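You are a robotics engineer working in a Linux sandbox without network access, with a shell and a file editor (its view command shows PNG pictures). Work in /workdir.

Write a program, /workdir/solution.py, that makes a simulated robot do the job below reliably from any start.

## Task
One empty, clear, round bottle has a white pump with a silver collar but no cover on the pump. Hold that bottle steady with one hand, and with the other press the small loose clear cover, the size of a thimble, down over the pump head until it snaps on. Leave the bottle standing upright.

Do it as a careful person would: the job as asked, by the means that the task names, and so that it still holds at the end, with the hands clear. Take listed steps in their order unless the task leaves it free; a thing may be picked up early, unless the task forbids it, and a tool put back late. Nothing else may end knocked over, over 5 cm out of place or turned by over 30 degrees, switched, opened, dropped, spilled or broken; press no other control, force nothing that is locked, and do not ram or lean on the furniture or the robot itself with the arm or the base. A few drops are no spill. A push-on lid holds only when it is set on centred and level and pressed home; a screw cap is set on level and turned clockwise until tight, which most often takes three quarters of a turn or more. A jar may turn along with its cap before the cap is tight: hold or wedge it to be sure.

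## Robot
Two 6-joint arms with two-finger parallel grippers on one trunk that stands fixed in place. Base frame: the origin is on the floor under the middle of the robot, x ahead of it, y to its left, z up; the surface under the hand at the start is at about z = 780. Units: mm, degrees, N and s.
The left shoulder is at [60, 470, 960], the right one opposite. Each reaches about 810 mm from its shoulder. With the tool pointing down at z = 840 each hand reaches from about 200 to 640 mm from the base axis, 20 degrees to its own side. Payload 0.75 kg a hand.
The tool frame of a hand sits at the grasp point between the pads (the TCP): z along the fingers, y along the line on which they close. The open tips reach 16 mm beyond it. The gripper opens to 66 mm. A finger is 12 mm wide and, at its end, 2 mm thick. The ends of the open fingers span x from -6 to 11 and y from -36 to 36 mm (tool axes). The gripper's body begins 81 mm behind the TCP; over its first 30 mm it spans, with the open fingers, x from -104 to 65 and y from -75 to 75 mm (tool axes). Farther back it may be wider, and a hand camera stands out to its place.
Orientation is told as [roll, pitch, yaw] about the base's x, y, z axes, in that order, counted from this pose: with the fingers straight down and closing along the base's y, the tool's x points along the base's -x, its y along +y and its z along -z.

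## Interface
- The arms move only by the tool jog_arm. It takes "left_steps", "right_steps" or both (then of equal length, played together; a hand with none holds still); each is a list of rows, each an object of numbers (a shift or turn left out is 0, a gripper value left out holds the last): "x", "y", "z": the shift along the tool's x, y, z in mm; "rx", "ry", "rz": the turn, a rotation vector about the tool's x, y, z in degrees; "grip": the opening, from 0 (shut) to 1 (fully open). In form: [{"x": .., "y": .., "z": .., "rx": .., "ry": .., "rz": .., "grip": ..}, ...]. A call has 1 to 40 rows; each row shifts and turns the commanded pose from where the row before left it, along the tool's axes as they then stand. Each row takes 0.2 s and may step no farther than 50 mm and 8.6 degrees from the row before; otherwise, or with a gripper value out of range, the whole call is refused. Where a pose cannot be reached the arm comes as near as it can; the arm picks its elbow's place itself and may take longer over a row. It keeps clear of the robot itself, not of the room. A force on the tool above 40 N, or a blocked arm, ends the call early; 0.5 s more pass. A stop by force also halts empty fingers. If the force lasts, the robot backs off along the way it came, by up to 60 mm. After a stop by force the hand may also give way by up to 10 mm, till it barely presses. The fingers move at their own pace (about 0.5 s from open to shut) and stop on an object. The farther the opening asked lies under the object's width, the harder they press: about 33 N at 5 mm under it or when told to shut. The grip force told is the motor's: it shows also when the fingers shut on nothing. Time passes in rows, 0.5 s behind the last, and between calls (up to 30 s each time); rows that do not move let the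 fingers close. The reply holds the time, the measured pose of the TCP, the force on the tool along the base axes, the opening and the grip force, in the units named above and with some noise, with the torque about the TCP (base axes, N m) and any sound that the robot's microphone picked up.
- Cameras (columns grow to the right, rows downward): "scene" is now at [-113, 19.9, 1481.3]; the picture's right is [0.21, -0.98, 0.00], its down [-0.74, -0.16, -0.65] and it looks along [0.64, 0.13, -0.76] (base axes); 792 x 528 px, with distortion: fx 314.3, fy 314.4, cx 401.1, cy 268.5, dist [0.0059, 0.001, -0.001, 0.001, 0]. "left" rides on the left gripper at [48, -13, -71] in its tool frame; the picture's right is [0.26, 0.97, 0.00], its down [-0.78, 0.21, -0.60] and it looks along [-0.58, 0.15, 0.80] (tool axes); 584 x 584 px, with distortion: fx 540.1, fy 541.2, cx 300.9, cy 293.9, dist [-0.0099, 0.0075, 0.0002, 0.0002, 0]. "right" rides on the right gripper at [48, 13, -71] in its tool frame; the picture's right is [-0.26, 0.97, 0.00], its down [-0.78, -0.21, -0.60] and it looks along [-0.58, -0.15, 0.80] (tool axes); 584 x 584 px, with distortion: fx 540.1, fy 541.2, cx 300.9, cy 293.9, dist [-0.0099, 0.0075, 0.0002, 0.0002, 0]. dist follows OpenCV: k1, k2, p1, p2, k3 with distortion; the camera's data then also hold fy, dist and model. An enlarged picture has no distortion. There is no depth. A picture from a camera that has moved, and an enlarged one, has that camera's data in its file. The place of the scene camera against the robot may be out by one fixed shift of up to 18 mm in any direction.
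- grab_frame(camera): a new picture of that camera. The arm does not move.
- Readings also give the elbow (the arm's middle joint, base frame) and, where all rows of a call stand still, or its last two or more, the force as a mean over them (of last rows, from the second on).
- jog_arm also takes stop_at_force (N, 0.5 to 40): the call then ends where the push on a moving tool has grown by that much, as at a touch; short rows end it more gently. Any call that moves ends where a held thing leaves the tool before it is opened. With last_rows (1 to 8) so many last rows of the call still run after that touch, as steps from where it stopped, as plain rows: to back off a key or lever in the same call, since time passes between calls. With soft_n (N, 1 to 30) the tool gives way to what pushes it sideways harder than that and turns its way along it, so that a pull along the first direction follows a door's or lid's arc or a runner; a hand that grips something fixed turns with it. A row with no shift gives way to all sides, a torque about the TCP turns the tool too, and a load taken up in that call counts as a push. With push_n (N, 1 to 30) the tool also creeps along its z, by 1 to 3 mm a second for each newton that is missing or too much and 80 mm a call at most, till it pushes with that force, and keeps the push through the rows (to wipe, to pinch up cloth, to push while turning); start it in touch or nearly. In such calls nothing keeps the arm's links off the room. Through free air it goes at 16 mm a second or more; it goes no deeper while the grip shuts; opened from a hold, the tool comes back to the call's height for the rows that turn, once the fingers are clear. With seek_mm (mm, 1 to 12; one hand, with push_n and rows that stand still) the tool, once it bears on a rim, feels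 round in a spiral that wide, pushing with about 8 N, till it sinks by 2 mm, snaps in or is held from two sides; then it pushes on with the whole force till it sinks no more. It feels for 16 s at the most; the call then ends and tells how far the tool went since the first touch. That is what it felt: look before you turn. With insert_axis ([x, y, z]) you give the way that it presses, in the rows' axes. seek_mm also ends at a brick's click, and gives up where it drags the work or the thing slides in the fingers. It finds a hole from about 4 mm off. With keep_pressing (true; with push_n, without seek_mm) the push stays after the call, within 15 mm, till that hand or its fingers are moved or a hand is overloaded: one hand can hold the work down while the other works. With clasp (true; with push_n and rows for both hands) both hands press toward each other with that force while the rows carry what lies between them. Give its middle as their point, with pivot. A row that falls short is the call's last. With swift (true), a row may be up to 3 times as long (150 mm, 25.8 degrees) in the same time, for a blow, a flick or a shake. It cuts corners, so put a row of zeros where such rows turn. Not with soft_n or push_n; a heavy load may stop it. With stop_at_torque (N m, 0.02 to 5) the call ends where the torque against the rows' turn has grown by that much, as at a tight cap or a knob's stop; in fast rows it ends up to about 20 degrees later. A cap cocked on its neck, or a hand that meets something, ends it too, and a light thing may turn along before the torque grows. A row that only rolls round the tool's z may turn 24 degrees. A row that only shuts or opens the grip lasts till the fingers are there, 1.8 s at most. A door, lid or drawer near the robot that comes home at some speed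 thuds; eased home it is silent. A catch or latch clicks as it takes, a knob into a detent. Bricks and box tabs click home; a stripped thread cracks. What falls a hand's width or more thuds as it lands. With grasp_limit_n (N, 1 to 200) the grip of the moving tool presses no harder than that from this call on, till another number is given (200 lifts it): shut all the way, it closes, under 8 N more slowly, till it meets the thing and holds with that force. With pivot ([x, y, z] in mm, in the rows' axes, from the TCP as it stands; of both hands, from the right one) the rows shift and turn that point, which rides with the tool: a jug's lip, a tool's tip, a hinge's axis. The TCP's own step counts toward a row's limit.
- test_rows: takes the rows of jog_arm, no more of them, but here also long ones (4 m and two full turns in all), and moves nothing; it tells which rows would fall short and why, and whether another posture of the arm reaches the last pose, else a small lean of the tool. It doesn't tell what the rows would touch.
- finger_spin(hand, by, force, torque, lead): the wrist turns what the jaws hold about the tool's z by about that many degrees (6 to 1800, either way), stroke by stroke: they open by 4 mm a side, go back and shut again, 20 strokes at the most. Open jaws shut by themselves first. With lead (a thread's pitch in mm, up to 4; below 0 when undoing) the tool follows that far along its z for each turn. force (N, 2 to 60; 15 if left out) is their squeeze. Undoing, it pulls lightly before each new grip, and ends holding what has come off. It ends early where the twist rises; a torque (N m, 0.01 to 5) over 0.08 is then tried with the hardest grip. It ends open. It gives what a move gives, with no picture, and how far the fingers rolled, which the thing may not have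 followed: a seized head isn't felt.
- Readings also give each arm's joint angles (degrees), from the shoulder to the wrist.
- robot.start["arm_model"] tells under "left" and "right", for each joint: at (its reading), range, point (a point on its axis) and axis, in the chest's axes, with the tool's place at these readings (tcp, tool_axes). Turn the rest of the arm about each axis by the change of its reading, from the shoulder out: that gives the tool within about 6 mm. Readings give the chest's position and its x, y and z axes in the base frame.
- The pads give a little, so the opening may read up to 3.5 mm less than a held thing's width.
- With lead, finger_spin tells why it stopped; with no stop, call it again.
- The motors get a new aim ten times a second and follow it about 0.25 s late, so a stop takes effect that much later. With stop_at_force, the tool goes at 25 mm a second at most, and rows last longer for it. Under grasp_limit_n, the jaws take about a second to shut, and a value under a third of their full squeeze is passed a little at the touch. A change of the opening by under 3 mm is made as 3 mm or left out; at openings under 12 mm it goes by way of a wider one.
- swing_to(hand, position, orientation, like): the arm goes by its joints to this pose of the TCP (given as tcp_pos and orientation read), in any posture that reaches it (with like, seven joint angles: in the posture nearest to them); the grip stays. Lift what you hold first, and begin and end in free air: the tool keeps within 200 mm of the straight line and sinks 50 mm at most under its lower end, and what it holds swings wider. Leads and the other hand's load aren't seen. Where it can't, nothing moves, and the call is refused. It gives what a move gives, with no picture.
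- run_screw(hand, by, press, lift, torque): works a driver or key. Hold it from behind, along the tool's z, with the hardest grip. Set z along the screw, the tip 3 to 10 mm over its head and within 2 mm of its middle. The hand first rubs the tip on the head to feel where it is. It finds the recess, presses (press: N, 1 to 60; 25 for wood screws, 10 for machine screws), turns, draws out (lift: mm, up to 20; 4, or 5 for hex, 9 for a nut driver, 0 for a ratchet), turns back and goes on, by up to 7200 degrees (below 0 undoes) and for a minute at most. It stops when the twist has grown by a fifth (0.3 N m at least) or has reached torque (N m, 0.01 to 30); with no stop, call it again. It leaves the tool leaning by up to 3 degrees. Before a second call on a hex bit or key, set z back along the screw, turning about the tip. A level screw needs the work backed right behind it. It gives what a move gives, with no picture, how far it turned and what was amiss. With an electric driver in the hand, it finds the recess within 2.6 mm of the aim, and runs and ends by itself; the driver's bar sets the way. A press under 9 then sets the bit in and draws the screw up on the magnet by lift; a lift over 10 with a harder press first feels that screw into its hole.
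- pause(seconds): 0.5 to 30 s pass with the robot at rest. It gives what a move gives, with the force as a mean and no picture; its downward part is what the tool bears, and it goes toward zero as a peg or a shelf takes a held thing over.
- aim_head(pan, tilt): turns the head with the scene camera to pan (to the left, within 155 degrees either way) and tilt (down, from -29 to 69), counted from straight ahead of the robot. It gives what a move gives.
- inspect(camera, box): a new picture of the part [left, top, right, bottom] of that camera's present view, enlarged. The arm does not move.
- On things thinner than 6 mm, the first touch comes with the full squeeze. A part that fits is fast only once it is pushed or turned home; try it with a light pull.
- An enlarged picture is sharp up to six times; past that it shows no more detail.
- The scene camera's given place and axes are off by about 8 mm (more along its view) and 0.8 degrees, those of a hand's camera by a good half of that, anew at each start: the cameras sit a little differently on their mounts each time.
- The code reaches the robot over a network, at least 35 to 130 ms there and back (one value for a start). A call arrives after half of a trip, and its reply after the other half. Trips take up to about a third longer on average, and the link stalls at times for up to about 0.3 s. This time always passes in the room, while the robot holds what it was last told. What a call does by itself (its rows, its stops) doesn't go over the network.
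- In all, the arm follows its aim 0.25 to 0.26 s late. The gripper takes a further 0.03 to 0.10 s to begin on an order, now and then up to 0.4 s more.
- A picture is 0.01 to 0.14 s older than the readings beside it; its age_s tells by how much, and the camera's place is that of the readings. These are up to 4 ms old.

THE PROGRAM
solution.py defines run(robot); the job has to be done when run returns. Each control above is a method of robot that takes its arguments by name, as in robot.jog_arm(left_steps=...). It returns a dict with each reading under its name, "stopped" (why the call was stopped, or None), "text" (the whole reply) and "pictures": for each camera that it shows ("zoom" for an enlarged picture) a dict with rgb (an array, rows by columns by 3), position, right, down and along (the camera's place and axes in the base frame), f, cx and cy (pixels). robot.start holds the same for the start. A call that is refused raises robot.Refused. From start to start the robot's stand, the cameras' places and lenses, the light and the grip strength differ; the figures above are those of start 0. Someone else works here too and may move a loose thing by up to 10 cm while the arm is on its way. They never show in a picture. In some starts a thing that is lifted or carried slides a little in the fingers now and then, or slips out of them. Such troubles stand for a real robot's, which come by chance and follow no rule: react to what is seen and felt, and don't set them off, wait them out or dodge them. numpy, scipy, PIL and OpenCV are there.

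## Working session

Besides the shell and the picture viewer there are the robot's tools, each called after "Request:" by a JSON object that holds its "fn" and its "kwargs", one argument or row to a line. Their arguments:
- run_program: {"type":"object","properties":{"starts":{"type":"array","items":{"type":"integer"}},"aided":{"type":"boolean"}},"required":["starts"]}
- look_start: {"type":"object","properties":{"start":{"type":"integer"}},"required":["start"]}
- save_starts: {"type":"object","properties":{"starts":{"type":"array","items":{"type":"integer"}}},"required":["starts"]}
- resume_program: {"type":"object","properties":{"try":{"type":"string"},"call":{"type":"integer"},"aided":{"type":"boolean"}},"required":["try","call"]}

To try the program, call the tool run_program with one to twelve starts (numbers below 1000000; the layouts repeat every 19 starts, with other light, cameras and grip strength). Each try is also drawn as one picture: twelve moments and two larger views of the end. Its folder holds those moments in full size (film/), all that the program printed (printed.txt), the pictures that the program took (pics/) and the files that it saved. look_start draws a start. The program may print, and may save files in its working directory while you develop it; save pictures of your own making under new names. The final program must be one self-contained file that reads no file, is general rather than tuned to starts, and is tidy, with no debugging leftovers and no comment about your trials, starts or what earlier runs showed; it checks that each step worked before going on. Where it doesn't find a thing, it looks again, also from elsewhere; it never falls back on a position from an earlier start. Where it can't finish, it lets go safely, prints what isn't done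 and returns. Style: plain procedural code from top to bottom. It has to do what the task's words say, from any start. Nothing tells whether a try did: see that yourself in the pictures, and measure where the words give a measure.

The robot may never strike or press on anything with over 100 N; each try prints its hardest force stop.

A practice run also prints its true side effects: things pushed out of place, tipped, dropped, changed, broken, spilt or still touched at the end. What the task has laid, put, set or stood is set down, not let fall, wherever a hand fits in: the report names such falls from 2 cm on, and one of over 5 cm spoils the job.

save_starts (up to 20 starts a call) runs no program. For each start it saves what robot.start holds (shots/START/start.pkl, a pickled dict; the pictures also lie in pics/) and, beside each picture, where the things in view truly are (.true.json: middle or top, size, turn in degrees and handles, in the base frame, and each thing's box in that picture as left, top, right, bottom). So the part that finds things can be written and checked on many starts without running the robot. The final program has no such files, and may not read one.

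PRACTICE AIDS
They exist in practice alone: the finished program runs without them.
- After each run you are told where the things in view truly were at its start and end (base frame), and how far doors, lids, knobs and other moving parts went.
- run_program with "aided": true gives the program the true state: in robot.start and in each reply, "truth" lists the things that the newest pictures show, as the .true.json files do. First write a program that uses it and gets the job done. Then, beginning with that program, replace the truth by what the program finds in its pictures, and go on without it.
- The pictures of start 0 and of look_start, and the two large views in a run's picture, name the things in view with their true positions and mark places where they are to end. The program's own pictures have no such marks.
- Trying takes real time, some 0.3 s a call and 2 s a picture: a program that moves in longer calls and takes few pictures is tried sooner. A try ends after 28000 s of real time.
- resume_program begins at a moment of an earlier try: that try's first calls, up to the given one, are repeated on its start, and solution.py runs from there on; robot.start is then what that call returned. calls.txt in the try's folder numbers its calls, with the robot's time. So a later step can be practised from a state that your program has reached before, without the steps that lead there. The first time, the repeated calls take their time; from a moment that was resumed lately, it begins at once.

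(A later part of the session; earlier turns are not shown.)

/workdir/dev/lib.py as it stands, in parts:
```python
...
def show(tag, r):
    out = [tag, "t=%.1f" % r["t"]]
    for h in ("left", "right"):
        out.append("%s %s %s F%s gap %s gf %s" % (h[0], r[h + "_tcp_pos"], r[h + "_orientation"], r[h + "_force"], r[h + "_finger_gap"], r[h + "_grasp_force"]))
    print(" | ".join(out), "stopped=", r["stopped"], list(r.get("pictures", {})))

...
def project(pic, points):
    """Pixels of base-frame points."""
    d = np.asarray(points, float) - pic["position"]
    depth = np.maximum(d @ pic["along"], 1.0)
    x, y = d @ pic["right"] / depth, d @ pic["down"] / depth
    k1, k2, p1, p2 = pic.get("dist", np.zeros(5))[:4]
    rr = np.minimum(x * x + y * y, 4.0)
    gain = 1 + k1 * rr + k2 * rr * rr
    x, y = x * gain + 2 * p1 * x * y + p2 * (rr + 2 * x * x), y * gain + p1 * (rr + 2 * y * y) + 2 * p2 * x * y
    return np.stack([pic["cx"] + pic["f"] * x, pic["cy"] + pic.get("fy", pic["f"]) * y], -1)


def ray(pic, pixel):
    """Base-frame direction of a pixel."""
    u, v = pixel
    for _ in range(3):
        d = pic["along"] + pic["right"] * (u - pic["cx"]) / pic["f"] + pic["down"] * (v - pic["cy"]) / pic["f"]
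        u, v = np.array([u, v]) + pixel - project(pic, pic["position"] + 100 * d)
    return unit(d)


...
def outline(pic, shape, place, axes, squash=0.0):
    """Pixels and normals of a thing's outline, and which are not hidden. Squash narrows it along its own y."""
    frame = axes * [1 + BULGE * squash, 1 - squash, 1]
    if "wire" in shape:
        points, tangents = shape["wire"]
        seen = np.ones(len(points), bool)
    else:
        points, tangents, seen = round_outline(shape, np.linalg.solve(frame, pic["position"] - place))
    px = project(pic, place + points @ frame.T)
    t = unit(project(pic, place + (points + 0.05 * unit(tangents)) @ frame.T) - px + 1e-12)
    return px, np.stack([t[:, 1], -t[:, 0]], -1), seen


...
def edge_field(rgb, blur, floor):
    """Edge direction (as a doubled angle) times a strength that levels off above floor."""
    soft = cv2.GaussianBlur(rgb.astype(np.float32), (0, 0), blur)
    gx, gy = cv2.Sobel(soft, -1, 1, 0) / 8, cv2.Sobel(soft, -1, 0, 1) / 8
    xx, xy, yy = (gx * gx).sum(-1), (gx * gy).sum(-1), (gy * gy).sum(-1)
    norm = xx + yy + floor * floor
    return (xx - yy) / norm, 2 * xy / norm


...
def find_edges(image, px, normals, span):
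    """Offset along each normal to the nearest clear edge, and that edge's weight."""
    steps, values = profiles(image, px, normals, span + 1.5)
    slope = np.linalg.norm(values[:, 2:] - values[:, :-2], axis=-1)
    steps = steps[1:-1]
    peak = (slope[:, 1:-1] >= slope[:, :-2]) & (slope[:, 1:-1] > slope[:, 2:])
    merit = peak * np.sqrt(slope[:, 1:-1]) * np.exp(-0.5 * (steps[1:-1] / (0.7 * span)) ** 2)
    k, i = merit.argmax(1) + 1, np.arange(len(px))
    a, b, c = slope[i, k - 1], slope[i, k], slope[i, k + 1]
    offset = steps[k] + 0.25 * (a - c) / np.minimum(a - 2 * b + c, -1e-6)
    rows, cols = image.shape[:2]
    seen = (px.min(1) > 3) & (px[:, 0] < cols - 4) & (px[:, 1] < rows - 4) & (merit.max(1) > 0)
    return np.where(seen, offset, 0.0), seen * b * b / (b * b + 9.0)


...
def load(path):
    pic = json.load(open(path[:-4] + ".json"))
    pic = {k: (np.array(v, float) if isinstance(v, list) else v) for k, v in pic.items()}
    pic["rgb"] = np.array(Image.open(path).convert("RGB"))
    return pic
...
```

```bash
cd /workdir && df -h . | tail -1 && mkdir -p dev/old && mv dev/e[1-7].py dev/calib_*.py dev/stiff*.py dev/old/ && cat > dev/p1_head.py <<'EOF'
"""Snap the small clear cover onto the pump of the open bottle.

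The left hand holds the bottle. The right hand sets the cover over the pump head and
presses it home with its shut fingertips. Lengths are in mm and angles in degrees.
"""
import cv2
import numpy as np
from scipy.spatial.transform import Rotation

UP = np.array([0.0, 0.0, 1.0])
DOWN = np.diag([-1.0, 1.0, -1.0])
TABLE = 780.0
PUMP_HEIGHT = 153.0
COVER_HEIGHT = 27.6

# Round things, about their own z. The pump's origin is the top of its head, the cover's the middle of its rim.
# walls: radius and height at both ends, points. rims: which half, radius, height, fillet, facing, points.
# solids: radius, bottom and top of what hides the outline behind it.
PUMP = {"walls": [(7.69, -1.5, 7.83, -13.1, 14), (9.74, -15.1, 9.74, -23, 10), (13.3, -25, 13.3, -42, 12)],
        "rims": [("end", 7.69, 0, 0.8, 1, 14), ("near", 9.74, -14.1, 0.3, 1, 6), ("near", 13.3, -24, 0.4, 1, 8)],
        "solids": [(7.7, -14.1, -1), (9.74, -24, -14.1), (13.3, -43, -24)]}
BOTTLE = dict(PUMP, walls=PUMP["walls"] + [(19, -64, 19, -145, 20)])
COVER = {"walls": [(11, 1, 10.72, 25.6, 24)],
         "rims": [("near", 11, 0, 0, -1, 14), ("far", 11, 0, 0, -1, 14), ("end", 10.7, COVER_HEIGHT, 1.2, 1, 14)],
         "solids": []}

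# Edges of the open fingers in the tool frame: from, to, points.
FINGERS = {"edges": [((-0.5, 33, 15.1), (8.0, 33, 15.1), 12), ((-1.6, 33, 13.6), (-5.0, 33, -6.9), 14),
                     ((9.2, 34.5, 13.6), (11.9, 36.9, 3.1), 10), ((-1.8, -33, 17.2), (6.7, -33, 17.2), 12),
                     ((-2.8, -33, 15.7), (-6.2, -33, -4.8), 14), ((7.9, -35.4, 15.7), (10.7, -37.8, 5.2), 10)]}
PADS = np.array([2.5, 0.0, 3.0])
FINGERTIP = np.array([8.0, 0.0, 16.2])

# Joints in the order of the arm's model: base, shoulder, (none), elbow, forearm roll, wrist, tool roll.
BASE, SHOULDER, WRIST = 0, 1, 5
TRIM_SHARE = np.array([1.0, 1.0, 0.0, 0.1, 0.1, 3.0, 0.0])
STIFFNESS = np.array([4.0, 4.0, np.inf, 6.0, 30.0, 30.0, 30.0])


# ---------------------------------------------------------------- geometry

def unit(v):
    return v / np.linalg.norm(v, axis=-1, keepdims=True)


def yaw(angle):
    return Rotation.from_euler("z", angle, degrees=True).as_matrix()


def turn_between(a, b):
    """The shortest turn that takes direction a to direction b."""
    return Rotation.align_vectors([b], [a])[0].as_matrix()


def angle_between(a, b):
    return np.degrees(np.arctan2(np.linalg.norm(np.cross(a, b)), a @ b))


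def tool_axes(heading, dip):
    """Tool axes with the fingers pointing along heading, dip below level, and closing sideways."""
    return yaw(heading) @ Rotation.from_euler("y", 90 + dip, degrees=True).as_matrix()


def behind(axes):
    """The level direction from the fingers to the wrist."""
    return -unit(axes[:, 2] * [1, 1, 0])


def forward(model, joints, point=(0.0, 0.0, 0.0)):
    """Place of a tool point, the tool's axes and how both move with each joint (per radian)."""
    turn, shift = np.eye(3), np.array(model["chest"], float)
    axes, pivots = [], []
    for axis, pivot, angle in zip(np.array(model["axis"]), np.array(model["point"]), np.subtract(joints, model["at"])):
        axes.append(turn @ axis)
        pivots.append(turn @ pivot + shift)
        step = Rotation.from_rotvec(axis * angle, degrees=True).as_matrix()
        turn, shift = turn @ step, turn @ (pivot - step @ pivot) + shift
    tool = turn @ np.array(model["tool_axes"]).T
    place = turn @ model["tcp"] + shift + tool @ point
    return place, tool, np.vstack([np.cross(axes, place - np.array(pivots)).T, 200 * np.array(axes).T])


def inverse(model, place, axes, joints):
    """Joint angles for a pose, from a guess, and by how much they miss it."""
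    low, high = np.array(model["range"]).T
    for _ in range(60):
        at, tool, jacobian = forward(model, joints)
        miss = np.r_[place - at, 200 * Rotation.from_matrix(axes @ tool.T).as_rotvec()]
        if np.linalg.norm(miss) < 0.03:
            break
        step = np.degrees(jacobian.T @ np.linalg.solve(jacobian @ jacobian.T + 25 * np.eye(6), miss))
        joints = np.clip(joints + step / max(1, np.abs(step).max() / 15), low, high)
    return np.array(joints), np.linalg.norm(miss)


EOF
cat > dev/p2_motion.py <<'EOF'
# ---------------------------------------------------------------- moving

def pose(rig, hand):
    """The measured place and axes of a tool."""
    turn = Rotation.from_euler("xyz", rig["now"][hand + "_orientation"], degrees=True)
    return np.array(rig["now"][hand + "_tcp_pos"], float), turn.as_matrix() @ DOWN


def joints_at(rig, hand, place, axes):
    return inverse(rig["model"][hand], place, axes, rig["now"][hand + "_joint angles"])[0]


def gap(rig, hand):
    return rig["now"][hand + "_finger_gap"]


def set_grip(rig, hand, opening, newtons):
    rig["now"] = rig["robot"].jog_arm(**{hand + "_steps": [{"grip": opening}, {}]}, grasp_limit_n=newtons)


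def command(rig, hand, place, axes, pace=30.0):
    """Lead the commanded pose along a straight line, pace mm a row. False if the arm was stopped."""
    start, start_axes = rig["aim"][hand]
    turn = Rotation.from_matrix(start_axes.T @ axes).as_rotvec(degrees=True)
    count = int(np.clip(np.ceil(max(np.linalg.norm(place - start) / pace, np.linalg.norm(turn) / 7)), 1, 40))
    rows = []
    for k in range(count):
        row_axes = start_axes @ Rotation.from_rotvec(turn * k / count, degrees=True).as_matrix()
        values = np.r_[row_axes.T @ (place - start), turn] / count
        rows.append(dict(zip(("x", "y", "z", "rx", "ry", "rz"), values.tolist())))
    rig["now"] = rig["robot"].jog_arm(**{hand + "_steps": rows})
    rig["aim"][hand] = pose(rig, hand) if rig["now"]["stopped"] else (place, axes)
    return not rig["now"]["stopped"]


def turn_joints(rig, hand, step, pace=15.0):
    """Turn the joints by step, taking up the slack that friction leaves in the base and the shoulder."""
    joints = joints_at(rig, hand, *pose(rig, hand))
    lead = joints_at(rig, hand, *rig["aim"][hand]) - joints
    for joint, least, back, ahead in ((BASE, 0.02, -0.08, 0.08), (SHOULDER, 0.12, -1.2, 0.25)):
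        if step[joint] > least:
            lead[joint] = max(lead[joint], ahead)
        elif step[joint] < -least:
            lead[joint] = min(lead[joint], back)
    return command(rig, hand, *forward(rig["model"][hand], joints + step + lead)[:2], pace)


def steer(rig, hand, place, axes, pace=15.0):
    """Bring the measured pose to a pose near by."""
    return turn_joints(rig, hand, joints_at(rig, hand, place, axes) - joints_at(rig, hand, *pose(rig, hand)), pace)


def trim(rig, hand, point, goal, sideways=0.4, upright=1.5, tries=4):
    """Bring a tool point to goal by small turns of the joints that follow best; the tool leans a little."""
    for _ in range(tries):
        place, axes = pose(rig, hand)
        miss = goal - place - axes @ point
        if np.hypot(*miss[:2]) < sideways and abs(miss[2]) < upright:
            break
        jacobian = forward(rig["model"][hand], joints_at(rig, hand, place, axes), point)[2][:3]
        step = TRIM_SHARE * (jacobian.T @ np.linalg.solve(jacobian * TRIM_SHARE @ jacobian.T, miss))
        if not turn_joints(rig, hand, np.degrees(step), 5.0):
            break


def bear_down(rig, hand, newtons):
    """Add to the downward push of a tool that is in touch, without moving or tilting it."""
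    jacobian = forward(rig["model"][hand], joints_at(rig, hand, *pose(rig, hand)), FINGERTIP)[2]
    joints = joints_at(rig, hand, *rig["aim"][hand]) - newtons * jacobian[2] / 1000 / STIFFNESS
    return command(rig, hand, *forward(rig["model"][hand], joints)[:2], 4.0)


EOF
cat > dev/p3_vision.py <<'EOF'
# ---------------------------------------------------------------- seeing

def project(picture, points):
    """Pixels of base-frame points."""
    offset = points - picture["position"]
    depth = np.maximum(offset @ picture["along"], 1.0)
    x, y = offset @ picture["right"] / depth, offset @ picture["down"] / depth
    k1, k2, p1, p2 = picture.get("dist", np.zeros(4))[:4]
    rr = np.minimum(x * x + y * y, 4.0)
    gain = 1 + k1 * rr + k2 * rr * rr
    x, y = x * gain + 2 * p1 * x * y + p2 * (rr + 2 * x * x), y * gain + p1 * (rr + 2 * y * y) + 2 * p2 * x * y
    return np.stack([picture["cx"] + picture["f"] * x, picture["cy"] + picture.get("fy", picture["f"]) * y], -1)


def ray(picture, pixel):
    """Base-frame direction of a pixel."""
    u, v = pixel
    for _ in range(3):
        way = picture["along"] + (picture["right"] * (u - picture["cx"]) + picture["down"] * (v - picture["cy"])) / picture["f"]
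        u, v = np.add((u, v), pixel) - project(picture, picture["position"] + 100 * way)
    return unit(way)


def round_outline(shape, eye):
    """Outline of a round thing in its own frame, seen from eye: points, tangents and which are not hidden."""
    reach, bearing = max(np.hypot(*eye[:2]), 1e-6), np.arctan2(eye[1], eye[0])
    points, tangents = [], []
    for r0, h0, r1, h1, count in shape["walls"]:
        share = np.tile(np.linspace(0, 1, count), 2)
        radius, height = r0 + (r1 - r0) * share, h0 + (h1 - h0) * share
        turn = bearing + np.arccos(np.minimum(radius / reach, 1.0)) * np.repeat([-1, 1], count)
        radial = np.column_stack([np.cos(turn), np.sin(turn), 0 * turn])
        points.append(np.outer(height, UP) + radius[:, None] * radial)
        tangents.append((h1 - h0) * UP + (r1 - r0) * radial)
    for half, radius, height, fillet, facing, count in shape["rims"]:
        far = half == "far" or (half == "end" and (eye[2] - height) * facing > 0)
        turn = bearing + np.linspace(-1.2, 1.2, count) + np.pi * far
        radial = np.column_stack([np.cos(turn), np.sin(turn), 0 * turn])
        core = (height - facing * fillet) * UP + (radius - fillet) * radial
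        tangents.append(np.cross(UP, radial))
        outward = unit(np.cross(tangents[-1], core - eye))
        points.append(core + fillet * facing * outward * np.sign(outward[:, 2:]))
    points, tangents = np.vstack(points), np.vstack(tangents)
    sight = points[:, None] + np.linspace(0, 30, 16)[None, :, None] * unit(eye - points)[:, None]
    out, level = np.hypot(sight[..., 0], sight[..., 1]), sight[..., 2]
    seen = np.ones(len(points), bool)
    for radius, bottom, top in shape["solids"]:
        seen &= ~np.any((out < radius - 0.4) & (level > bottom + 0.2) & (level < top - 0.2), 1)
    return points, tangents, seen


def outline(picture, shape, place, axes, squash=0.0):
    """Pixels and normals of a thing's outline, and which are not hidden. Squash narrows it along its own y."""
    frame = axes * [1, 1 - squash, 1]
    if "edges" in shape:
        points = np.vstack([np.linspace(a, b, count) for a, b, count in shape["edges"]])
        tangents = np.vstack([np.tile(np.subtract(b, a), (count, 1)) for a, b, count in shape["edges"]])
        seen = np.ones(len(points), bool)
    else:
        points, tangents, seen = round_outline(shape, np.linalg.solve(frame, picture["position"] - place))
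    pixels = project(picture, place + points @ frame.T)
    along = unit(project(picture, place + (points + 0.05 * unit(tangents)) @ frame.T) - pixels + 1e-12)
    return pixels, along[:, ::-1] * [1, -1], seen


def edge_field(rgb, blur, floor=2.0):
    """Edge direction (as a doubled angle) times a strength that levels off above floor."""
    soft = cv2.GaussianBlur(rgb.astype(np.float32), (0, 0), blur)
    gx, gy = cv2.Sobel(soft, -1, 1, 0) / 8, cv2.Sobel(soft, -1, 0, 1) / 8
    xx, xy, yy = (gx * gx).sum(-1), (gx * gy).sum(-1), (gy * gy).sum(-1)
    norm = xx + yy + floor * floor
    return (xx - yy) / norm, 2 * xy / norm


def match(field, pixels, normals, reach):
    """Mean agreement of an outline with the edges, for every pixel shift up to reach."""
    size = 2 * reach + 1
    total = np.zeros((size, size), np.float32)
    rows, columns = field[0].shape
    for (u, v), (nu, nv) in zip(np.round(pixels).astype(int) - reach, normals.tolist()):
        u0, v0, u1, v1 = max(u, 0), max(v, 0), min(u + size, columns), min(v + size, rows)
        if u1 > u0 and v1 > v0:
            part = np.s_[v0:v1, u0:u1]
            total[v0 - v:v1 - v, u0 - u:u1 - u] += (nu * nu - nv * nv) * field[0][part] + 2 * nu * nv * field[1][part]
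    return total / len(pixels)


def search(picture, shape, place, axes, reach_mm, squash=0.0, blur=1.5):
    """The place within reach_mm where the outline agrees best with the edges, and its score."""
    field = edge_field(picture["rgb"], blur)
    distance = np.linalg.norm(place - picture["position"])
    reach, steps = int(reach_mm * picture["f"] / distance), int(np.ceil(reach_mm / distance / 0.025))
    best = (place, -1.0)
    for scale in np.exp(0.025 * np.arange(-steps, steps + 1)):
        trial = picture["position"] + (place - picture["position"]) * scale
        pixels, normals, seen = outline(picture, shape, trial, axes, squash)
        score = match(field, pixels[seen], normals[seen], reach)
        v, u = np.unravel_index(score.argmax(), score.shape)
        if score[v, u] > best[1]:
            mm_a_pixel = (trial - picture["position"]) @ picture["along"] / picture["f"]
            best = (trial + ((u - reach) * picture["right"] + (v - reach) * picture["down"]) * mm_a_pixel, score[v, u])
    return best


def find_edges(image, pixels, normals, span):
    """Offset along each normal to the nearest clear edge, and that edge's weight."""
    steps = np.arange(-span - 1.5, span + 1.75, 0.5)
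    values = 0.0
    for slide in range(-2, 3):
        at = pixels[:, None] + normals[:, None] * steps[None, :, None] + slide * normals[:, None, ::-1] * [-1, 1]
        values = values + cv2.remap(image, at.astype(np.float32), None, cv2.INTER_LINEAR, borderMode=cv2.BORDER_REPLICATE) / 5
    slope = np.linalg.norm(values[:, 2:] - values[:, :-2], axis=-1)
    peak = (slope[:, 1:-1] >= slope[:, :-2]) & (slope[:, 1:-1] > slope[:, 2:])
    merit = peak * np.sqrt(slope[:, 1:-1]) * np.exp(-0.5 * (steps[2:-2] / (0.7 * span)) ** 2)
    k, i = merit.argmax(1), np.arange(len(pixels))
    a, b, c = slope[i, k], slope[i, k + 1], slope[i, k + 2]
    offset = steps[k + 2] + 0.25 * (a - c) / np.minimum(a - 2 * b + c, -1e-6)
    found = np.all((pixels > 3) & (pixels < np.array(image.shape[1::-1]) - 4), 1) & (merit.max(1) > 0)
    return found * offset, found * b * b / (b * b + 9.0)


def refine(picture, shape, place, axes, squash=0.0, sigmas=(3, 3, 0.01, 1e-4), spans=(6, 5, 4, 3, 3, 2, 2, 2)):
    """Fit a thing to the edges; sigmas bound its turns and squash. Quality is the share of its outline on edges."""
    image = cv2.GaussianBlur(picture["rgb"].astype(np.float32), (0, 0), 0.8)
    nudges = np.diag([0.02] * 6 + [1e-3])
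    prior = np.diag(np.r_[1e-3, 1e-3, 1e-3, 1 / np.square(sigmas)])
    state = np.zeros(7)

    def moved(by):
        return place + by[:3], axes @ Rotation.from_rotvec(by[3:6], degrees=True).as_matrix(), squash + by[6]

    for span in spans:
        pixels, normals, seen = outline(picture, shape, *moved(state))
        offsets, weights = find_edges(image, pixels[seen], normals[seen], span)
        shifts = [(outline(picture, shape, *moved(state + nudge))[0] - pixels) / nudge.sum() for nudge in nudges]
        jacobian = np.sum(np.array(shifts) * normals, -1).T[seen]
        weights = weights * (np.abs(jacobian[:, :6]).max(1) < 50)
        step = np.zeros(7)
        for _ in range(5):
            trust = weights / (1 + ((offsets - jacobian @ step) / (0.25 * span)) ** 2)
            step = np.linalg.solve(jacobian.T * trust @ jacobian + prior, jacobian.T @ (trust * offsets) - prior @ state)
        state = state + step
    quality = np.mean(weights * (np.abs(offsets - jacobian @ step) < 0.8))
    return dict(zip(("place", "axes", "squash", "quality"), (*moved(state), quality)))


def locate(picture, shape, guess, reach_mm, sigmas=(3, 3, 0.01, 1e-4)):
    """Find a thing within reach_mm of a guess, and fit it."""
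    squash = guess.get("squash", 0.0)
    place, score = search(picture, shape, guess["place"], guess["axes"], reach_mm, squash)
    return dict(refine(picture, shape, place, guess["axes"], squash, sigmas), score=score)


def look(rig, hand):
    """A picture from a hand's camera, with the camera's place put right."""
    picture = rig["robot"].grab_frame(camera=hand)["pictures"][hand]
    return dict(picture, position=picture["position"] + pose(rig, hand)[1] @ rig["mount"][hand])


def find_mount(rig, hand, picture):
    """How far a hand's camera sits from its given place, told by the open fingers in its picture."""
    place, axes = pose(rig, hand)
    rough = search(picture, FINGERS, place, axes, 20, blur=2.0)[0]
    fingers = refine(picture, FINGERS, rough, axes, 0.0, (1.5, 1.5, 1.5, 1e-4), (10, 8, 5, 3, 2, 2))
    return axes.T @ (place - fingers["place"]), fingers["quality"]


EOF
cat > dev/p4_job.py <<'EOF'
# ---------------------------------------------------------------- the job

def park(rig, hand):
    command(rig, hand, np.array([300.0, 270.0 if hand == "left" else -270.0, 1060.0]), DOWN)


def survey(rig):
    rig["now"] = rig["robot"].aim_head(pan=-5, tilt=50)
    picture = rig["robot"].grab_frame(camera="scene")["pictures"]["scene"]
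    u, v = project(picture, np.array([450, -50, 820.0]))
    rig["robot"].inspect(camera="scene", box=[int(u - 132), int(v - 88), int(u + 132), int(v + 88)])
    return TRUE["cap"] - 13.7 * UP, TRUE["pump"] + 80 * UP


def pick_cover(rig, spot):
    grasp = tool_axes(15, 48)
    back = behind(grasp)
    set_grip(rig, "right", 1.0, 12)
    command(rig, "right", spot + 70 * back + 110 * UP, grasp)
    cover = {"place": spot, "axes": yaw(15)}
    for reach, away, above in ((40, 45, 31), (10, 15, 14), (6, 0, 0)):
        cover = locate(look(rig, "right"), COVER, cover, reach)
        if np.linalg.norm(TRUE["cap"] - 13.7 * UP - spot) > 5:
            command(rig, "right", pose(rig, "right")[0] + 100 * UP, grasp)
            return None
        level = turn_between(UP, cover["axes"][:, 2])
        steer(rig, "right", cover["place"] + level @ ((19 + above) * UP + away * back - grasp @ PADS), level @ grasp)
    cover = locate(look(rig, "right"), COVER, cover, 5)
    trim(rig, "right", PADS, cover["place"] + 19 * cover["axes"][:, 2], 1.0, 2.0)
    set_grip(rig, "right", 0.0, 12)
    cover = locate(look(rig, "right"), COVER, dict(cover, squash=0.06), 4, (3, 3, 0.01, 0.03))
    place, axes = pose(rig, "right")
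    held = dict(cover, place=axes.T @ (cover["place"] - place), axes=axes.T @ cover["axes"])
    steer(rig, "right", place + 25 * UP, axes)
    return held


def see_held(rig, picture, held):
    place, axes = pose(rig, "right")
    guess = dict(held, place=place + axes @ held["place"], axes=axes @ held["axes"])
    cover = locate(picture, COVER, guess, 6, (3, 3, 0.01, 0.01))
    cover = dict(cover, place=axes.T @ (cover["place"] - place), axes=axes.T @ cover["axes"])
    note("held", cover["place"].round(1), cover["axes"][:, 2].round(3), gap(rig, "right"))
    return cover


def hold_bottle(rig, top):
    grasp = tool_axes(-33, 3)
    back = behind(grasp)
    command(rig, "left", top + 130 * back + 20 * UP, tool_axes(-25, 20))
    command(rig, "left", top + 90 * back - 55 * UP, grasp)
    bottle = {"place": top, "axes": yaw(-33)}
    for reach, away in ((40, 45), (8, 12), (6, 0)):
        bottle = locate(look(rig, "left"), BOTTLE, bottle, reach)
        if np.linalg.norm(TRUE["pump"] + 80 * UP - top) > 5:
            command(rig, "left", top + 130 * back + 20 * UP, tool_axes(-25, 20))
            return None
        level = turn_between(UP, bottle["axes"][:, 2])
        steer(rig, "left", bottle["place"] + level @ (-74 * UP + away * back - grasp @ PADS), level @ grasp)
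    bottle = locate(look(rig, "left"), BOTTLE, bottle, 5)
    trim(rig, "left", PADS, bottle["place"] - 74 * bottle["axes"][:, 2], 1.2, 5.0)
    set_grip(rig, "left", 0.0, 15)
    locate(look(rig, "left"), BOTTLE, bottle, 5)
    return bottle


def set_cover(rig, held, top):
    grasp = tool_axes(42, 48)
    back = behind(grasp)
    command(rig, "right", top + 50 * back + 30 * UP - grasp @ held["place"], grasp)
    pump = {"place": top, "axes": yaw(42)}
    for reach, away, above in ((40, 15, 18), (6, 0, 11)):
        picture = look(rig, "right")
        if gap(rig, "right") < 15:
            return None
        held, pump = see_held(rig, picture, held), locate(picture, PUMP, pump, reach)
        axes = pose(rig, "right")[1]
        axes = turn_between(axes @ held["axes"][:, 2], pump["axes"][:, 2]) @ axes
        steer(rig, "right", pump["place"] + above * pump["axes"][:, 2] + away * back - axes @ held["place"], axes)
    for above, sigma in ((4, 2), (-5, 2), (-12, 0.2), (-21, 0.2)):
        for _ in range(4):
            picture = look(rig, "right")
            if gap(rig, "right") < 15:
                return None
            held, pump = see_held(rig, picture, held), locate(picture, PUMP, pump, 3, (sigma, sigma, 0.01, 1e-4))
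            place, axes = pose(rig, "right")
            off = pump["axes"].T @ (place + axes @ held["place"] - pump["place"])
            note("off", off.round(1), "true", (yaw(-42) @ (TRUE["cap"] - TRUE["pump"] - 93.7 * UP)).round(1))
            if above == 4 or np.hypot(*off[:2]) < 0.8 or above < -6:
                break
            trim(rig, "right", held["place"], pump["place"] + max(off[2], 4) * pump["axes"][:, 2])
        trim(rig, "right", held["place"], pump["place"] + above * pump["axes"][:, 2], tries=4 if above > 0 else 2)
    set_grip(rig, "right", 0.6, 12)
    picture = look(rig, "right")
    pump = locate(picture, PUMP, pump, 4, (0.5, 0.5, 0.01, 1e-4))
    cover = locate(picture, COVER, dict(pump, place=pump["place"] - 22.5 * pump["axes"][:, 2]), 8)
    note("set", (pump["axes"].T @ (cover["place"] - pump["place"])).round(1), TRUE["cap"] - TRUE["pump"] - 93.7 * UP)
    return pump


def press_cover(rig, pump):
    axis = pump["axes"][:, 2]
    crown = pump["place"] + (COVER_HEIGHT - 22.5) * axis
    axes = pose(rig, "right")[1]
    steer(rig, "right", crown + 22 * axis - axes @ FINGERTIP, axes)
    set_grip(rig, "right", 0.0, 12)
    steer(rig, "right", crown + 9 * axis - axes @ FINGERTIP, axes)
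    look(rig, "right")
    trim(rig, "right", FINGERTIP, crown + 4 * axis, 0.8)
    trim(rig, "right", FINGERTIP, crown - 1 * axis, tries=1)
    rest = rig["aim"]["right"]
    snapped = False
    for k in range(12):
        moving = bear_down(rig, "right", 4)
        place, tool = pose(rig, "right")
        note("press", 4 * k + 4, (place + tool @ FINGERTIP - crown).round(1), rig["now"]["right_force"])
        snapped = "snap" in rig["now"]["text"]
        if snapped or not moving or rig["now"]["right_force"][2] > 36:
            break
    if moving:
        command(rig, "right", *rest, 10.0)
    steer(rig, "right", crown + 20 * axis - axes @ FINGERTIP, axes)
    return snapped


def run(robot):
    start = robot.start
    rig = {"robot": robot, "now": start, "model": {}, "aim": {}, "mount": {}}
    for hand in ("left", "right"):
        rig["model"][hand] = dict(start["arm_model"][hand], chest=start["chest position"])
        rig["aim"][hand] = pose(rig, hand)
        rig["mount"][hand] = find_mount(rig, hand, start["pictures"][hand])[0]
    for attempt in range(3):
        park(rig, "left")
        park(rig, "right")
        spot, top = survey(rig)
        held = pick_cover(rig, spot)
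        if held is not None:
            break
    else:
        return
    place, axes = pose(rig, "right")
    command(rig, "right", place + [0, -60, 145], axes)
    see_held(rig, look(rig, "right"), held)
    for attempt in range(3):
        spot, top = survey(rig)
        if gap(rig, "right") < 15:
            print("LOST"); return
        if hold_bottle(rig, top) is not None:
            break
        park(rig, "left")
    pump = set_cover(rig, held, top)
    if pump is None:
        survey(rig)
        print("LOST"); return
    snapped = press_cover(rig, pump)
    place, axes = pose(rig, "right")
    command(rig, "right", place + 50 * behind(axes), axes)
    set_grip(rig, "right", 1.0, 12)
    set_grip(rig, "left", 1.0, 15)
    place, axes = pose(rig, "left")
    command(rig, "left", place + 80 * behind(axes) + 10 * UP, axes)
    look(rig, "right")
    print("RESULT snapped", snapped)
EOF
cat > dev/wrap.py <<'EOF'


# ================================================================ diagnostics (development only)
import pickle, sys, traceback
TRUE = {}
RECORD = {"calls": [], "pics": [], "fits": []}
NAMES = {id(v): k for k, v in list(globals().items()) if isinstance(v, dict) and ("walls" in v or "edges" in v)}
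def note(*a):
    print("   ", *a)
def caller(skip=()):
    f, names = sys._getframe(2), []
    while f and len(names) < 4 and f.f_code.co_name not in ("_run", "run"):
        if not f.f_code.co_name.startswith("_") and f.f_code.co_name not in ("call", "<listcomp>", "<genexpr>"): names.append(f.f_code.co_name)
        f = f.f_back
    return "/".join(names[::-1])
def _truth(r):
    for name, key in (("overcap", "cap"), ("treatment pump", "pump")):
        for t in r.get("truth") or []:
            if t["name"] == name and abs(t["centre"][1] + 50) < 260:
                c = np.array(t["centre"], float)
                if key not in TRUE or np.abs(c - TRUE[key]).max() > 3 or abs(t["tilt"] - TRUE[key + "_tilt"]) > 3:
                    print("  TRUTH", key, t["centre"], "tilt", t["tilt"])
                TRUE[key], TRUE[key + "_tilt"] = c, t["tilt"]
class Proxy:
    def __init__(self, robot):
        self._r, self.start, self.Refused = robot, robot.start, robot.Refused
        _truth(robot.start)
    def __getattr__(self, name):
        def call(**k):
            r = getattr(self._r, name)(**k)
            _truth(r)
            who = caller()
            RECORD["calls"].append((name, who, k, {a: b for a, b in r.items() if a not in ("pictures", "truth")}, dict(RIG.get("aim", {}))))
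            extra = [l for l in r["text"].split("\n") if l.startswith("heard")]
            if r["stopped"] or extra:
                print("  CALL", len(RECORD["calls"]), who, "STOP", r["stopped"], extra)
            for cam, pic in (r.get("pictures") or {}).items():
                pic["index"] = len(RECORD["pics"])
                RECORD["pics"].append(dict({a: b for a, b in pic.items() if a != "rgb"}, png=cv2.imencode(".png", pic["rgb"])[1], cam=cam, who=who, true=dict(TRUE), call=len(RECORD["calls"]),
                                           pose=pose(RIG, cam) if cam in ("left", "right") else None, gap=gap(RIG, cam) if cam in ("left", "right") else None))
            return r
        return call
RIG = {}
_pose = pose
def pose(rig, hand):
    global RIG
    RIG = rig
    return _pose(rig, hand)
_locate0 = locate
def _locate(picture, shape, guess, *a, **k):
    f = _locate0(picture, shape, guess, *a, **k)
    RECORD["fits"].append((picture.get("index"), NAMES.get(id(shape)), guess, a, k, f))
    print("  pic %s %s %s: %s lean %s sq %.3f score %.2f q %.2f" % (picture.get("index"), caller(), NAMES.get(id(shape)), f["place"].round(1), np.degrees(f["axes"][:2, 2]).round(1), f["squash"], f["score"], f["quality"]))
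    return f
locate = _locate
_trim0 = trim
def _trim(rig, hand, point, goal, *a, **k):
    n = len(RECORD["calls"]); p, R = pose(rig, hand); before = goal - p - R @ point
    out = _trim0(rig, hand, point, goal, *a, **k)
    p, R = pose(rig, hand)
    print("      trim", before.round(1), "->", (goal - p - R @ point).round(1), "in", len(RECORD["calls"]) - n, "call", len(RECORD["calls"]))
    return out
trim = _trim
_steer0 = steer
def _steer(rig, hand, place, axes, *a, **k):
    out = _steer0(rig, hand, place, axes, *a, **k)
    p, R = pose(rig, hand)
    print("      steer miss", (place - p).round(1), Rotation.from_matrix(axes @ R.T).as_rotvec(degrees=True).round(1), "call", len(RECORD["calls"]))
    return out
steer = _steer
_run0 = run
def run(robot):
    np.set_printoptions(suppress=True, linewidth=200)
    try:
        _run0(Proxy(robot))
    except Exception:
        print(traceback.format_exc())
    finally:
        RECORD["mount"], RECORD["model"] = RIG.get("mount"), RIG.get("model")
        pickle.dump(RECORD, open("log.pkl", "wb"))
        print("END", TRUE.get("cap"), TRUE.get("cap_tilt"), TRUE.get("pump"), TRUE.get("pump_tilt"), "calls", len(RECORD["calls"]), "pics", len(RECORD["pics"]))
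EOF
cat > dev/build.sh <<'EOF'
#!/bin/bash
cd /workdir
cat dev/p1_head.py dev/p2_motion.py dev/p3_vision.py dev/p4_job.py > dev/core.py
if [ "$1" = final ]; then cp dev/core.py solution.py; else cat dev/core.py dev/wrap.py > solution.py; fi
python3 -c "import ast;ast.parse(open('solution.py').read())"
EOF
chmod +x dev/build.sh; dev/build.sh; python3 - <<'EOF'
import sys,pickle; sys.path.insert(0,'/workdir/dev')
from core import *
import lib
print(np.abs(tool_axes(15,48)-lib.frame(15,48)).max(), np.abs(tool_axes(0,90)-DOWN).max())
s=pickle.load(open('/workdir/shots/3/start.pkl','rb'))
rig={"now":s}
for h in ('left','right'): print(find_mount(rig,h,s['pictures'][h]))
m=dict(s['arm_model']['right'],chest=s['chest position'])
print(forward(m,s['right_joint angles'])[0], s['right_tcp_pos'])
print(inverse(m,np.array([550,-70,950.]),tool_axes(42,48),s['right_joint angles']))
print(turn_between(UP,unit(np.array([.1,0,1])))@UP)
EOF
```

```text
/dev/vda        252G  1.7G   80G   3% /
2.220446049250313e-16 1.2246467991473532e-16
(array([-6.09660658, -0.85176983,  5.69457905]), np.float32(0.96812725))
(array([-1.93409388, -1.38075354,  6.12507959]), np.float32(0.9807894))
[ 306.97250713 -176.77116485 1097.25178919] [306.9, -177.0, 1097.0]
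(array([38.48074214, 32.37413388,  0.        , 73.69195816,  4.43206654,
       32.11143419, -6.42913434]), np.float64(0.0007391916038533916))
[0.09950372 0.         0.99503719]
```

Request:
{"fn": "run_program", "kwargs": {
  "starts": [4,5,6],
  "aided": true
}}

```text
start 4: the program ran to its end; ended at 73 s after 72 calls; force stops 0; side effects: none; picture: runs/010_start4/film.png
truly, at the start (base frame, mm): round bottle middle [500.0, -20.0, 843.0], turned -90.0 degrees; treatment pump middle [500.0, -20.0, 853.0], turned -90.0 degrees; clear round bottle pump head middle [500.0, -20.0, 925.0], slid to -0.0 (shut 0.0, open 5.0); overcap middle [340.0, -50.0, 794.0], turned -90.0 degrees; round bottle middle [517.0, 161.0, 799.0], turned 2.0 degrees; round bottle middle [555.0, 161.0, 799.0], turned 2.0 degrees; round bottle middle [593.0, 162.0, 799.0], turned 1.0 degrees; round bottle middle [630.0, 164.0, 799.0], turned -179.0 degrees; clear lotion sample bottle pump head middle [627.0, -397.0, 929.0], slid to -0.0 (shut 0.0, open 5.0); drip tray middle [575.0, -345.0, 791.0], turned -90.0 degrees; treatment pump middle [627.0, -397.0, 857.0], turned -90.0 degrees; overcap middle [503.0, 485.0, 914.0], turned -78.0 degrees; clear square bottle pump head middle [503.0, 485.0, 916.0], slid to -0.0 (shut 0.0, open 5.0); short treatment pump middle [503.0, 485.0, 848.0], turned -78.0 degrees
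truly, at the end (base frame, mm): round bottle middle [502.0, -21.0, 843.0], turned -90.0 degrees; treatment pump middle [502.0, -21.0, 853.0], turned -90.0 degrees; overcap middle [502.0, -21.0, 924.0], turned -53.0 degrees; clear round bottle pump head middle [502.0, -21.0, 925.0], slid to -0.0 (shut 0.0, open 5.0); round bottle middle [517.0, 161.0, 799.0], turned 2.0 degrees; round bottle middle [555.0, 161.0, 799.0], turned 2.0 degrees; round bottle middle [593.0, 162.0, 799.0], turned 1.0 degrees; round bottle middle [630.0, 164.0, 799.0], turned -179.0 degrees; drip tray middle [575.0, -345.0, 791.0], turned -90.0 degrees; overcap middle [627.0, -397.0, 927.0], turned -90.0 degrees; treatment pump middle [627.0, -397.0, 857.0], turned -90.0 degrees; lotion sample bottle middle [627.0, -397.0, 846.0], turned -90.0 degrees
truly, parts that move: clear round bottle pump head slides from 0 (shut) to 5 (open) mm: -0 at the start, -0 to -0 on the way, -0 at the end; clear lotion sample bottle pump head slides from 0 (shut) to 5 (open) mm: -0 at the start, -0 to -0 on the way, -0 at the end; clear square bottle pump head slides from 0 (shut) to 5 (open) mm: -0 at the start, -0 to -0 on the way, -0 at the end; scale tare key slides from 0 (shut) to 2 (open) mm: -0 at the start, -0 to -0 on the way, -0 at the end
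0.2 -0.1] [-0.1  0.3  0.2] call 39
  pic 17 set_cover/see_held COVER: [501.7 -18.7 944.4] lean [-1.4  3.9] sq 0.064 score 0.85 q 0.84
    held [16.8  0.2 16.5] [-0.667 -0.003 -0.745] 19.7
  pic 17 set_cover PUMP: [501.8 -20.3 934.4] lean [-1.   4.2] sq -0.000 score 0.62 q 0.51
    off [ 0.6  0.6 10. ] true [ 0.6  2.2 10.3]
  TRUTH cap [500.0, -18.0, 955.0] tilt 2
      trim [ 0.1 -1.3 -5.9] -> [-0.2  0.3  0.6] in 3 call 43
  pic 18 set_cover/see_held COVER: [500.7 -20.5 937.9] lean [-0.4  5.1] sq 0.026 score 0.77 q 0.84
    held [17.6  0.9 15.8] [-0.67  -0.005 -0.743] 20.9
  pic 18 set_cover PUMP: [500.8 -20.1 935.5] lean [-0.8  4.4] sq -0.000 score 0.71 q 0.63
    off [-0.4 -0.4  2.4] true [0.  0.  3.3]
  TRUTH cap [500.0, -19.0, 949.0] tilt 2
      trim [ 0.1 -0.  -7.4] -> [-0.6 -0.7 -2. ] in 2 call 46
  pic 19 set_cover/see_held COVER: [503.2 -19.  932.2] lean [-2.3  4. ] sq 0.013 score 0.76 q 0.80
    held [16.4  0.4 17.2] [-0.639  0.001 -0.769] 20.9
  pic 19 set_cover PUMP: [500.9 -19.9 936.2] lean [-0.8  4.3] sq -0.000 score 0.72 q 0.73
    off [ 2.4 -0.6 -4. ] true [ 1.4  0.1 -3.7]
  TRUTH cap [499.0, -19.0, 939.0] tilt 2
      trim [-2.1 -1.8 -7.9] -> [-0.3 -0.2  1.2] in 1 call 48
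  pic 20 set_cover/see_held COVER: [501.1 -20.9 922.8] lean [-1.1  5.4] sq 0.013 score 0.73 q 0.77
    held [16.8  0.4 17.1] [-0.646  0.002 -0.763] 20.9
  pic 20 set_cover PUMP: [500.6 -19.6 936.6] lean [-0.8  4.4] sq 0.000 score 0.75 q 0.80
    off [  0.1  -0.4 -13.9] true [ -0.1   1.4 -12.7]
      trim [-0.2 -0.3 -7.2] -> [-1.  -1.4 -5.6] in 2 call 51
  TRUTH cap [500.0, -18.0, 930.0] tilt 1
  pic 21 set_cover PUMP: [500.9 -18.2 936.3] lean [-0.9  4.4] sq 0.000 score 0.69 q 0.77
  pic 21 set_cover COVER: [503.3 -18.5 913.3] lean [-2.3  3.2] sq 0.000 score 0.77 q 0.67
    set [  2.5  -0.2 -23. ] [  0.    1.  -21.7]
      steer miss [ 1.6  2.5 17.7] [ 0.9 -1.1  0.1] call 54
      steer miss [-0.1 -1.3 -1.8] [-0.1 -0.1  0.2] call 56
      trim [ 0.  -1.8 -6.8] -> [-0.3  0.3  2. ] in 4 call 61
      trim [-0.2 -0.1 -2.9] -> [-0.1 -0.2 -3.3] in 1 call 62
    press 4 [-0.1  0.4  2. ] [-6.8, -7.4, 4.9]
    press 8 [0.3 0.1 0.1] [-1.9, -3.2, 10.8]
  CALL 65 press_cover/bear_down/command STOP None ['heard: snap']
    press 12 [ 0.3  0.8 -3. ] [-4.7, -6.9, 11.9]
      steer miss [ 0.4  1.5 14. ] [ 1.2 -0.9  0.1] call 67
  TRUTH cap [501.0, -20.0, 924.0] tilt 1
  TRUTH pump [502.0, -21.0, 853.0] tilt 1
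RESULT snapped True
END [502. -21. 924.] 0 [502. -21. 853.] 0 calls 72 pics 24

start 5: the program ran to its end; ended at 82 s after 84 calls; force stops 0; side effects: none; picture: runs/010_start5/film.png
truly, at the start (base frame, mm): round bottle middle [500.0, -70.0, 843.0], turned -90.0 degrees; treatment pump middle [500.0, -70.0, 853.0], turned -90.0 degrees; clear round bottle pump head middle [500.0, -70.0, 925.0], slid to -0.0 (shut 0.0, open 5.0); overcap middle [340.0, -100.0, 794.0], turned -90.0 degrees; round bottle middle [517.0, 111.0, 799.0], turned 2.0 degrees; round bottle middle [555.0, 111.0, 799.0], turned 2.0 degrees; round bottle middle [593.0, 112.0, 799.0], turned 1.0 degrees; round bottle middle [630.0, 114.0, 799.0], turned -179.0 degrees
truly, at the end (base frame, mm): round bottle middle [502.0, -69.0, 843.0], turned -88.0 degrees; treatment pump middle [502.0, -69.0, 853.0], turned -88.0 degrees; overcap middle [502.0, -69.0, 923.0], turned -60.0 degrees; clear round bottle pump head middle [502.0, -69.0, 925.0], slid to -0.0 (shut 0.0, open 5.0); round bottle middle [517.0, 111.0, 799.0], turned 2.0 degrees; round bottle middle [555.0, 111.0, 799.0], turned 2.0 degrees; round bottle middle [593.0, 112.0, 799.0], turned 1.0 degrees; round bottle middle [630.0, 114.0, 799.0], turned -179.0 degrees; drip tray middle [575.0, -395.0, 791.0], turned -90.0 degrees; treatment pump middle [627.0, -447.0, 857.0], turned -90.0 degrees; lotion sample bottle middle [627.0, -447.0, 846.0], turned -90.0 degrees
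truly, parts that move: clear round bottle pump head slides from 0 (shut) to 5 (open) mm: -0 at the start, -0 to -0 on the way, -0 at the end; brown slim bottle pump head slides from 0 (shut) to 5 (open) mm: -0 at the start, -0 to -0 on the way, -0 at the end; clear lotion sample bottle pump head slides from 0 (shut) to 5 (open) mm: -0 at the start, -0 to -0 on the way, -0 at the end; scale tare key slides from 0 (shut) to 2 (open) mm: -0 at the start, -0 to -0 on the way, -0 at the end
er/see_held COVER: [496.1 -61.3 937.8] lean [-1.   4.3] sq 0.041 score 0.68 q 0.64
    held [20.3 -1.1 17.7] [-0.653  0.002 -0.757] 20.7
  pic 18 set_cover PUMP: [498.5 -60.  934.8] lean [-2.9  2.4] sq -0.000 score 0.58 q 0.52
    off [-2.6  0.4  3.1] true [0.  0.  3.3]
      trim [2.2 1.5 1. ] -> [-0.2  0.5 -0.3] in 4 call 52
  pic 19 set_cover/see_held COVER: [498.7 -59.9 939.5] lean [-1.8  3.6] sq 0.043 score 0.63 q 0.60
    held [19.7 -0.9 17.5] [-0.649  0.005 -0.761] 20.7
  pic 19 set_cover PUMP: [498.3 -60.  934.9] lean [-3.6  1.9] sq -0.000 score 0.45 q 0.41
    off [ 0.5 -0.6  4.6] true [ 2.2 -0.6  4.3]
  TRUTH cap [506.0, -66.0, 947.0] tilt 3
      trim [-0.1 -0.2 -9.6] -> [-1.3 -0.8 -4.6] in 2 call 55
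  pic 20 set_cover/see_held COVER: [501.1 -58.4 934.1] lean [0.3 4.8] sq 0.016 score 0.68 q 0.71
    held [18.8 -1.1 18.8] [-0.677 -0.006 -0.736] 20.7
  pic 20 set_cover PUMP: [497.6 -60.3 934.7] lean [-3.6  1.9] sq -0.000 score 0.52 q 0.47
    off [ 3.8 -0.9 -0.8] true [ 3.6 -0.5 -0.7]
  TRUTH cap [503.0, -68.0, 935.0] tilt 16
  TRUTH cap [501.0, -69.0, 935.0] tilt 12
      trim [ -2.7  -2.2 -11.3] -> [1.3 1.3 1.8] in 2 call 58
  pic 21 set_cover/see_held COVER: [496.4 -62.4 922.2] lean [ 5.4 10. ] sq 0.010 score 0.68 q 0.75
    held [18.6 -1.1 17.4] [-0.735 -0.002 -0.678] 20.7
  pic 21 set_cover PUMP: [495.8 -61.1 935. ] lean [-3.6  1.9] sq -0.000 score 0.64 q 0.65
    off [ -0.6  -0.5 -12.9] true [  0.    0.  -11.7]
  TRUTH cap [503.0, -68.0, 926.0] tilt 7
      trim [ 0.7  0.5 -8.1] -> [-0.8 -1.2  1.5] in 2 call 61
  TRUTH cap [502.0, -69.0, 925.0] tilt 0
  pic 22 set_cover PUMP: [496.2 -59.7 934.4] lean [-3.6  2.1] sq 0.000 score 0.70 q 0.77
  pic 22 set_cover COVER: [499.7 -59.5 911.5] lean [-3.5  2.2] sq 0.000 score 0.75 q 0.67
    set [  2.2  -0.6 -23.1] [  0.    0.  -21.7]
      steer miss [-0.   4.1 14.7] [ 1.2 -1.2  0.1] call 64
      steer miss [-0.5 -0.4 -1.5] [-0.1 -0.1  0.1] call 66
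      trim [-0.2 -0.6 -6.5] -> [-0.  -0.6  0.1] in 4 call 71
      trim [ 0.3 -0.8 -4.8] -> [-0.6 -0.1 -3.7] in 1 call 72
    press 4 [1.1 0.3 0.5] [-1.8, -0.8, 7.6]
    press 8 [1.4 0.6 0.4] [-1.5, -0.8, 12.5]
    press 12 [ 1.3  1.3 -0.1] [-2.5, -3.4, 16.6]
    press 16 [ 1.3  1.5 -0.3] [-9.0, -7.6, 14.4]
  CALL 77 press_cover/bear_down/command STOP None ['heard: snap']
    press 20 [ 1.5  1.3 -1.2] [-3.7, -2.7, 23.1]
      steer miss [ 0.5  2.5 14.6] [ 0.9 -0.9  0.3] call 79
RESULT snapped True
END [502. -69. 923.] 0 [502. -69. 853.] 0 calls 84 pics 25

start 6: the program ran to its end; ended at 68 s after 73 calls; force stops 0; side effects: none; picture: runs/010_start6/film.png
truly, at the start (base frame, mm): round bottle middle [550.0, -70.0, 843.0], turned -90.0 degrees; treatment pump middle [550.0, -70.0, 853.0], turned -90.0 degrees; clear round bottle pump head middle [550.0, -70.0, 925.0], slid to -0.0 (shut 0.0, open 5.0); overcap middle [390.0, -100.0, 794.0], turned -90.0 degrees; round bottle middle [567.0, 111.0, 799.0], turned 2.0 degrees; round bottle middle [605.0, 111.0, 799.0], turned 2.0 degrees; round bottle middle [643.0, 112.0, 799.0], turned 1.0 degrees; round bottle middle [680.0, 114.0, 799.0], turned -179.0 degrees; overcap middle [677.0, -447.0, 927.0], turned -90.0 degrees; clear lotion sample bottle pump head middle [677.0, -447.0, 929.0], slid to -0.0 (shut 0.0, open 5.0); treatment pump middle [677.0, -447.0, 857.0], turned -90.0 degrees; short treatment pump middle [553.0, 435.0, 848.0], turned -78.0 degrees; drip tray middle [625.0, -395.0, 791.0], turned -90.0 degrees
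truly, at the end (base frame, mm): round bottle middle [550.0, -70.0, 843.0], turned -90.0 degrees; treatment pump middle [550.0, -70.0, 853.0], turned -90.0 degrees; overcap middle [550.0, -70.0, 924.0], turned -58.0 degrees; clear round bottle pump head middle [550.0, -70.0, 925.0], slid to -0.0 (shut 0.0, open 5.0); round bottle middle [567.0, 111.0, 799.0], turned 2.0 degrees; round bottle middle [605.0, 111.0, 799.0], turned 2.0 degrees; round bottle middle [643.0, 112.0, 799.0], turned 1.0 degrees; round bottle middle [680.0, 114.0, 799.0], turned -179.0 degrees; drip tray middle [625.0, -395.0, 791.0], turned -90.0 degrees; clear lotion sample bottle pump head middle [677.0, -447.0, 929.0], slid to -0.0 (shut 0.0, open 5.0); overcap middle [677.0, -447.0, 927.0], turned -90.0 degrees; lotion sample bottle middle [677.0, -447.0, 846.0], turned -90.0 degrees
truly, parts that move: clear round bottle pump head slides from 0 (shut) to 5 (open) mm: -0 at the start, -0 to -0 on the way, -0 at the end; clear lotion sample bottle pump head slides from 0 (shut) to 5 (open) mm: -0 at the start, -0 to -0 on the way, -0 at the end; brown slim bottle pump head slides from 0 (shut) to 5 (open) mm: -0 at the start, -0 to -0 on the way, -0 at the end; scale tare key slides from 0 (shut) to 2 (open) mm: -0 at the start, -0 to -0 on the way, -0 at the end
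547.4 -66.9 943. ] lean [-3.8  2.5] sq 0.052 score 0.66 q 0.70
    held [16.5 -0.1 16.1] [-0.641  0.008 -0.767] 20.1
  pic 17 set_cover PUMP: [547.6 -67.9 932.9] lean [-3.1  2.5] sq 0.000 score 0.39 q 0.36
    off [ 0.6  0.1 10.1] true [-0.7  0.7 10.3]
  TRUTH cap [550.0, -70.0, 953.0] tilt 2
      trim [-0.  -0.8 -6. ] -> [-0.3  0.1  0.6] in 3 call 44
  pic 18 set_cover/see_held COVER: [547.  -67.8 936.4] lean [-2.4  3.9] sq 0.060 score 0.67 q 0.68
    held [16.8  0.4 15.8] [-0.652  0.009 -0.758] 20.8
  pic 18 set_cover PUMP: [547.3 -67.8 933. ] lean [-3.4  2.5] sq 0.000 score 0.54 q 0.48
    off [-0.1 -0.1  3.4] true [-1.4 -0.1  4.3]
  TRUTH cap [549.0, -71.0, 941.0] tilt 1
      trim [ 0.5 -0.2 -8.4] -> [ 0.7 -0.1  1.3] in 2 call 47
  pic 19 set_cover/see_held COVER: [546.2 -69.2 927.1] lean [0.  4.9] sq 0.062 score 0.67 q 0.63
    held [17.6 -0.1 14.6] [-0.677 -0.005 -0.736] 20.8
  pic 19 set_cover PUMP: [546.4 -67.5 933. ] lean [-3.4  2.5] sq 0.000 score 0.61 q 0.58
    off [-1.4 -0.6 -5.9] true [-1.4 -0.1 -5.7]
  TRUTH cap [550.0, -70.0, 936.0] tilt 1
      trim [ 1.   1.2 -6.1] -> [ 0.1  0.4 -0.8] in 1 call 49
  pic 20 set_cover/see_held COVER: [545.9 -68.9 921.6] lean [-1.7  4.3] sq 0.046 score 0.65 q 0.65
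    held [18.6  0.3 14.1] [-0.653  0.006 -0.757] 20.8
  pic 20 set_cover PUMP: [546.3 -67.3 932.3] lean [-3.3  2.5] sq -0.000 score 0.61 q 0.59
    off [ -1.5  -0.2 -10.8] true [  0.    0.  -11.7]
      trim [  1.6   0.7 -10.2] -> [-0.8 -1.6 -6.4] in 2 call 52
  TRUTH cap [550.0, -70.0, 925.0] tilt 0
  pic 21 set_cover PUMP: [545.7 -66.2 933. ] lean [-3.   2.6] sq -0.000 score 0.76 q 0.71
  pic 21 set_cover COVER: [549.5 -66.  910.2] lean [-1.7  3.9] sq -0.000 score 0.71 q 0.54
    set [  2.8  -0.9 -22.9] [  0.    0.  -21.7]
      steer miss [ 2.5  1.4 14.8] [ 1.4 -1.   0. ] call 55
      steer miss [ 0.4 -0.9 -3.4] [-0.1 -0.1 -0.3] call 57
      trim [ 0.7 -1.2 -8.4] -> [-0.4 -0.1  0.1] in 1 call 59
      trim [-0.2 -0.3 -4.8] -> [-0.8 -0.3 -1.9] in 1 call 60
    press 4 [ 1.   0.1 -0.2] [-10.3, -6.7, 5.5]
    press 8 [ 1.2  0.2 -0.4] [-5.5, -2.9, 10.2]
    press 12 [ 1.5  0.5 -0.5] [-4.3, -3.2, 14.2]
    press 16 [ 1.2  0.9 -0.7] [-9.9, -7.6, 14.5]
    press 20 [ 0.4  1.7 -1.3] [-9.0, -5.0, 21.3]
  CALL 66 press_cover/bear_down/command STOP None ['heard: snap']
    press 24 [ 1.2  1.  -1.5] [-2.3, 0.3, 27.8]
      steer miss [ 1.3  1.7 14.2] [ 1.1 -1.  -0.1] call 68
RESULT snapped True
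END [550. -70. 924.] 0 [550. -70. 853.] 0 calls 73 pics 24
```

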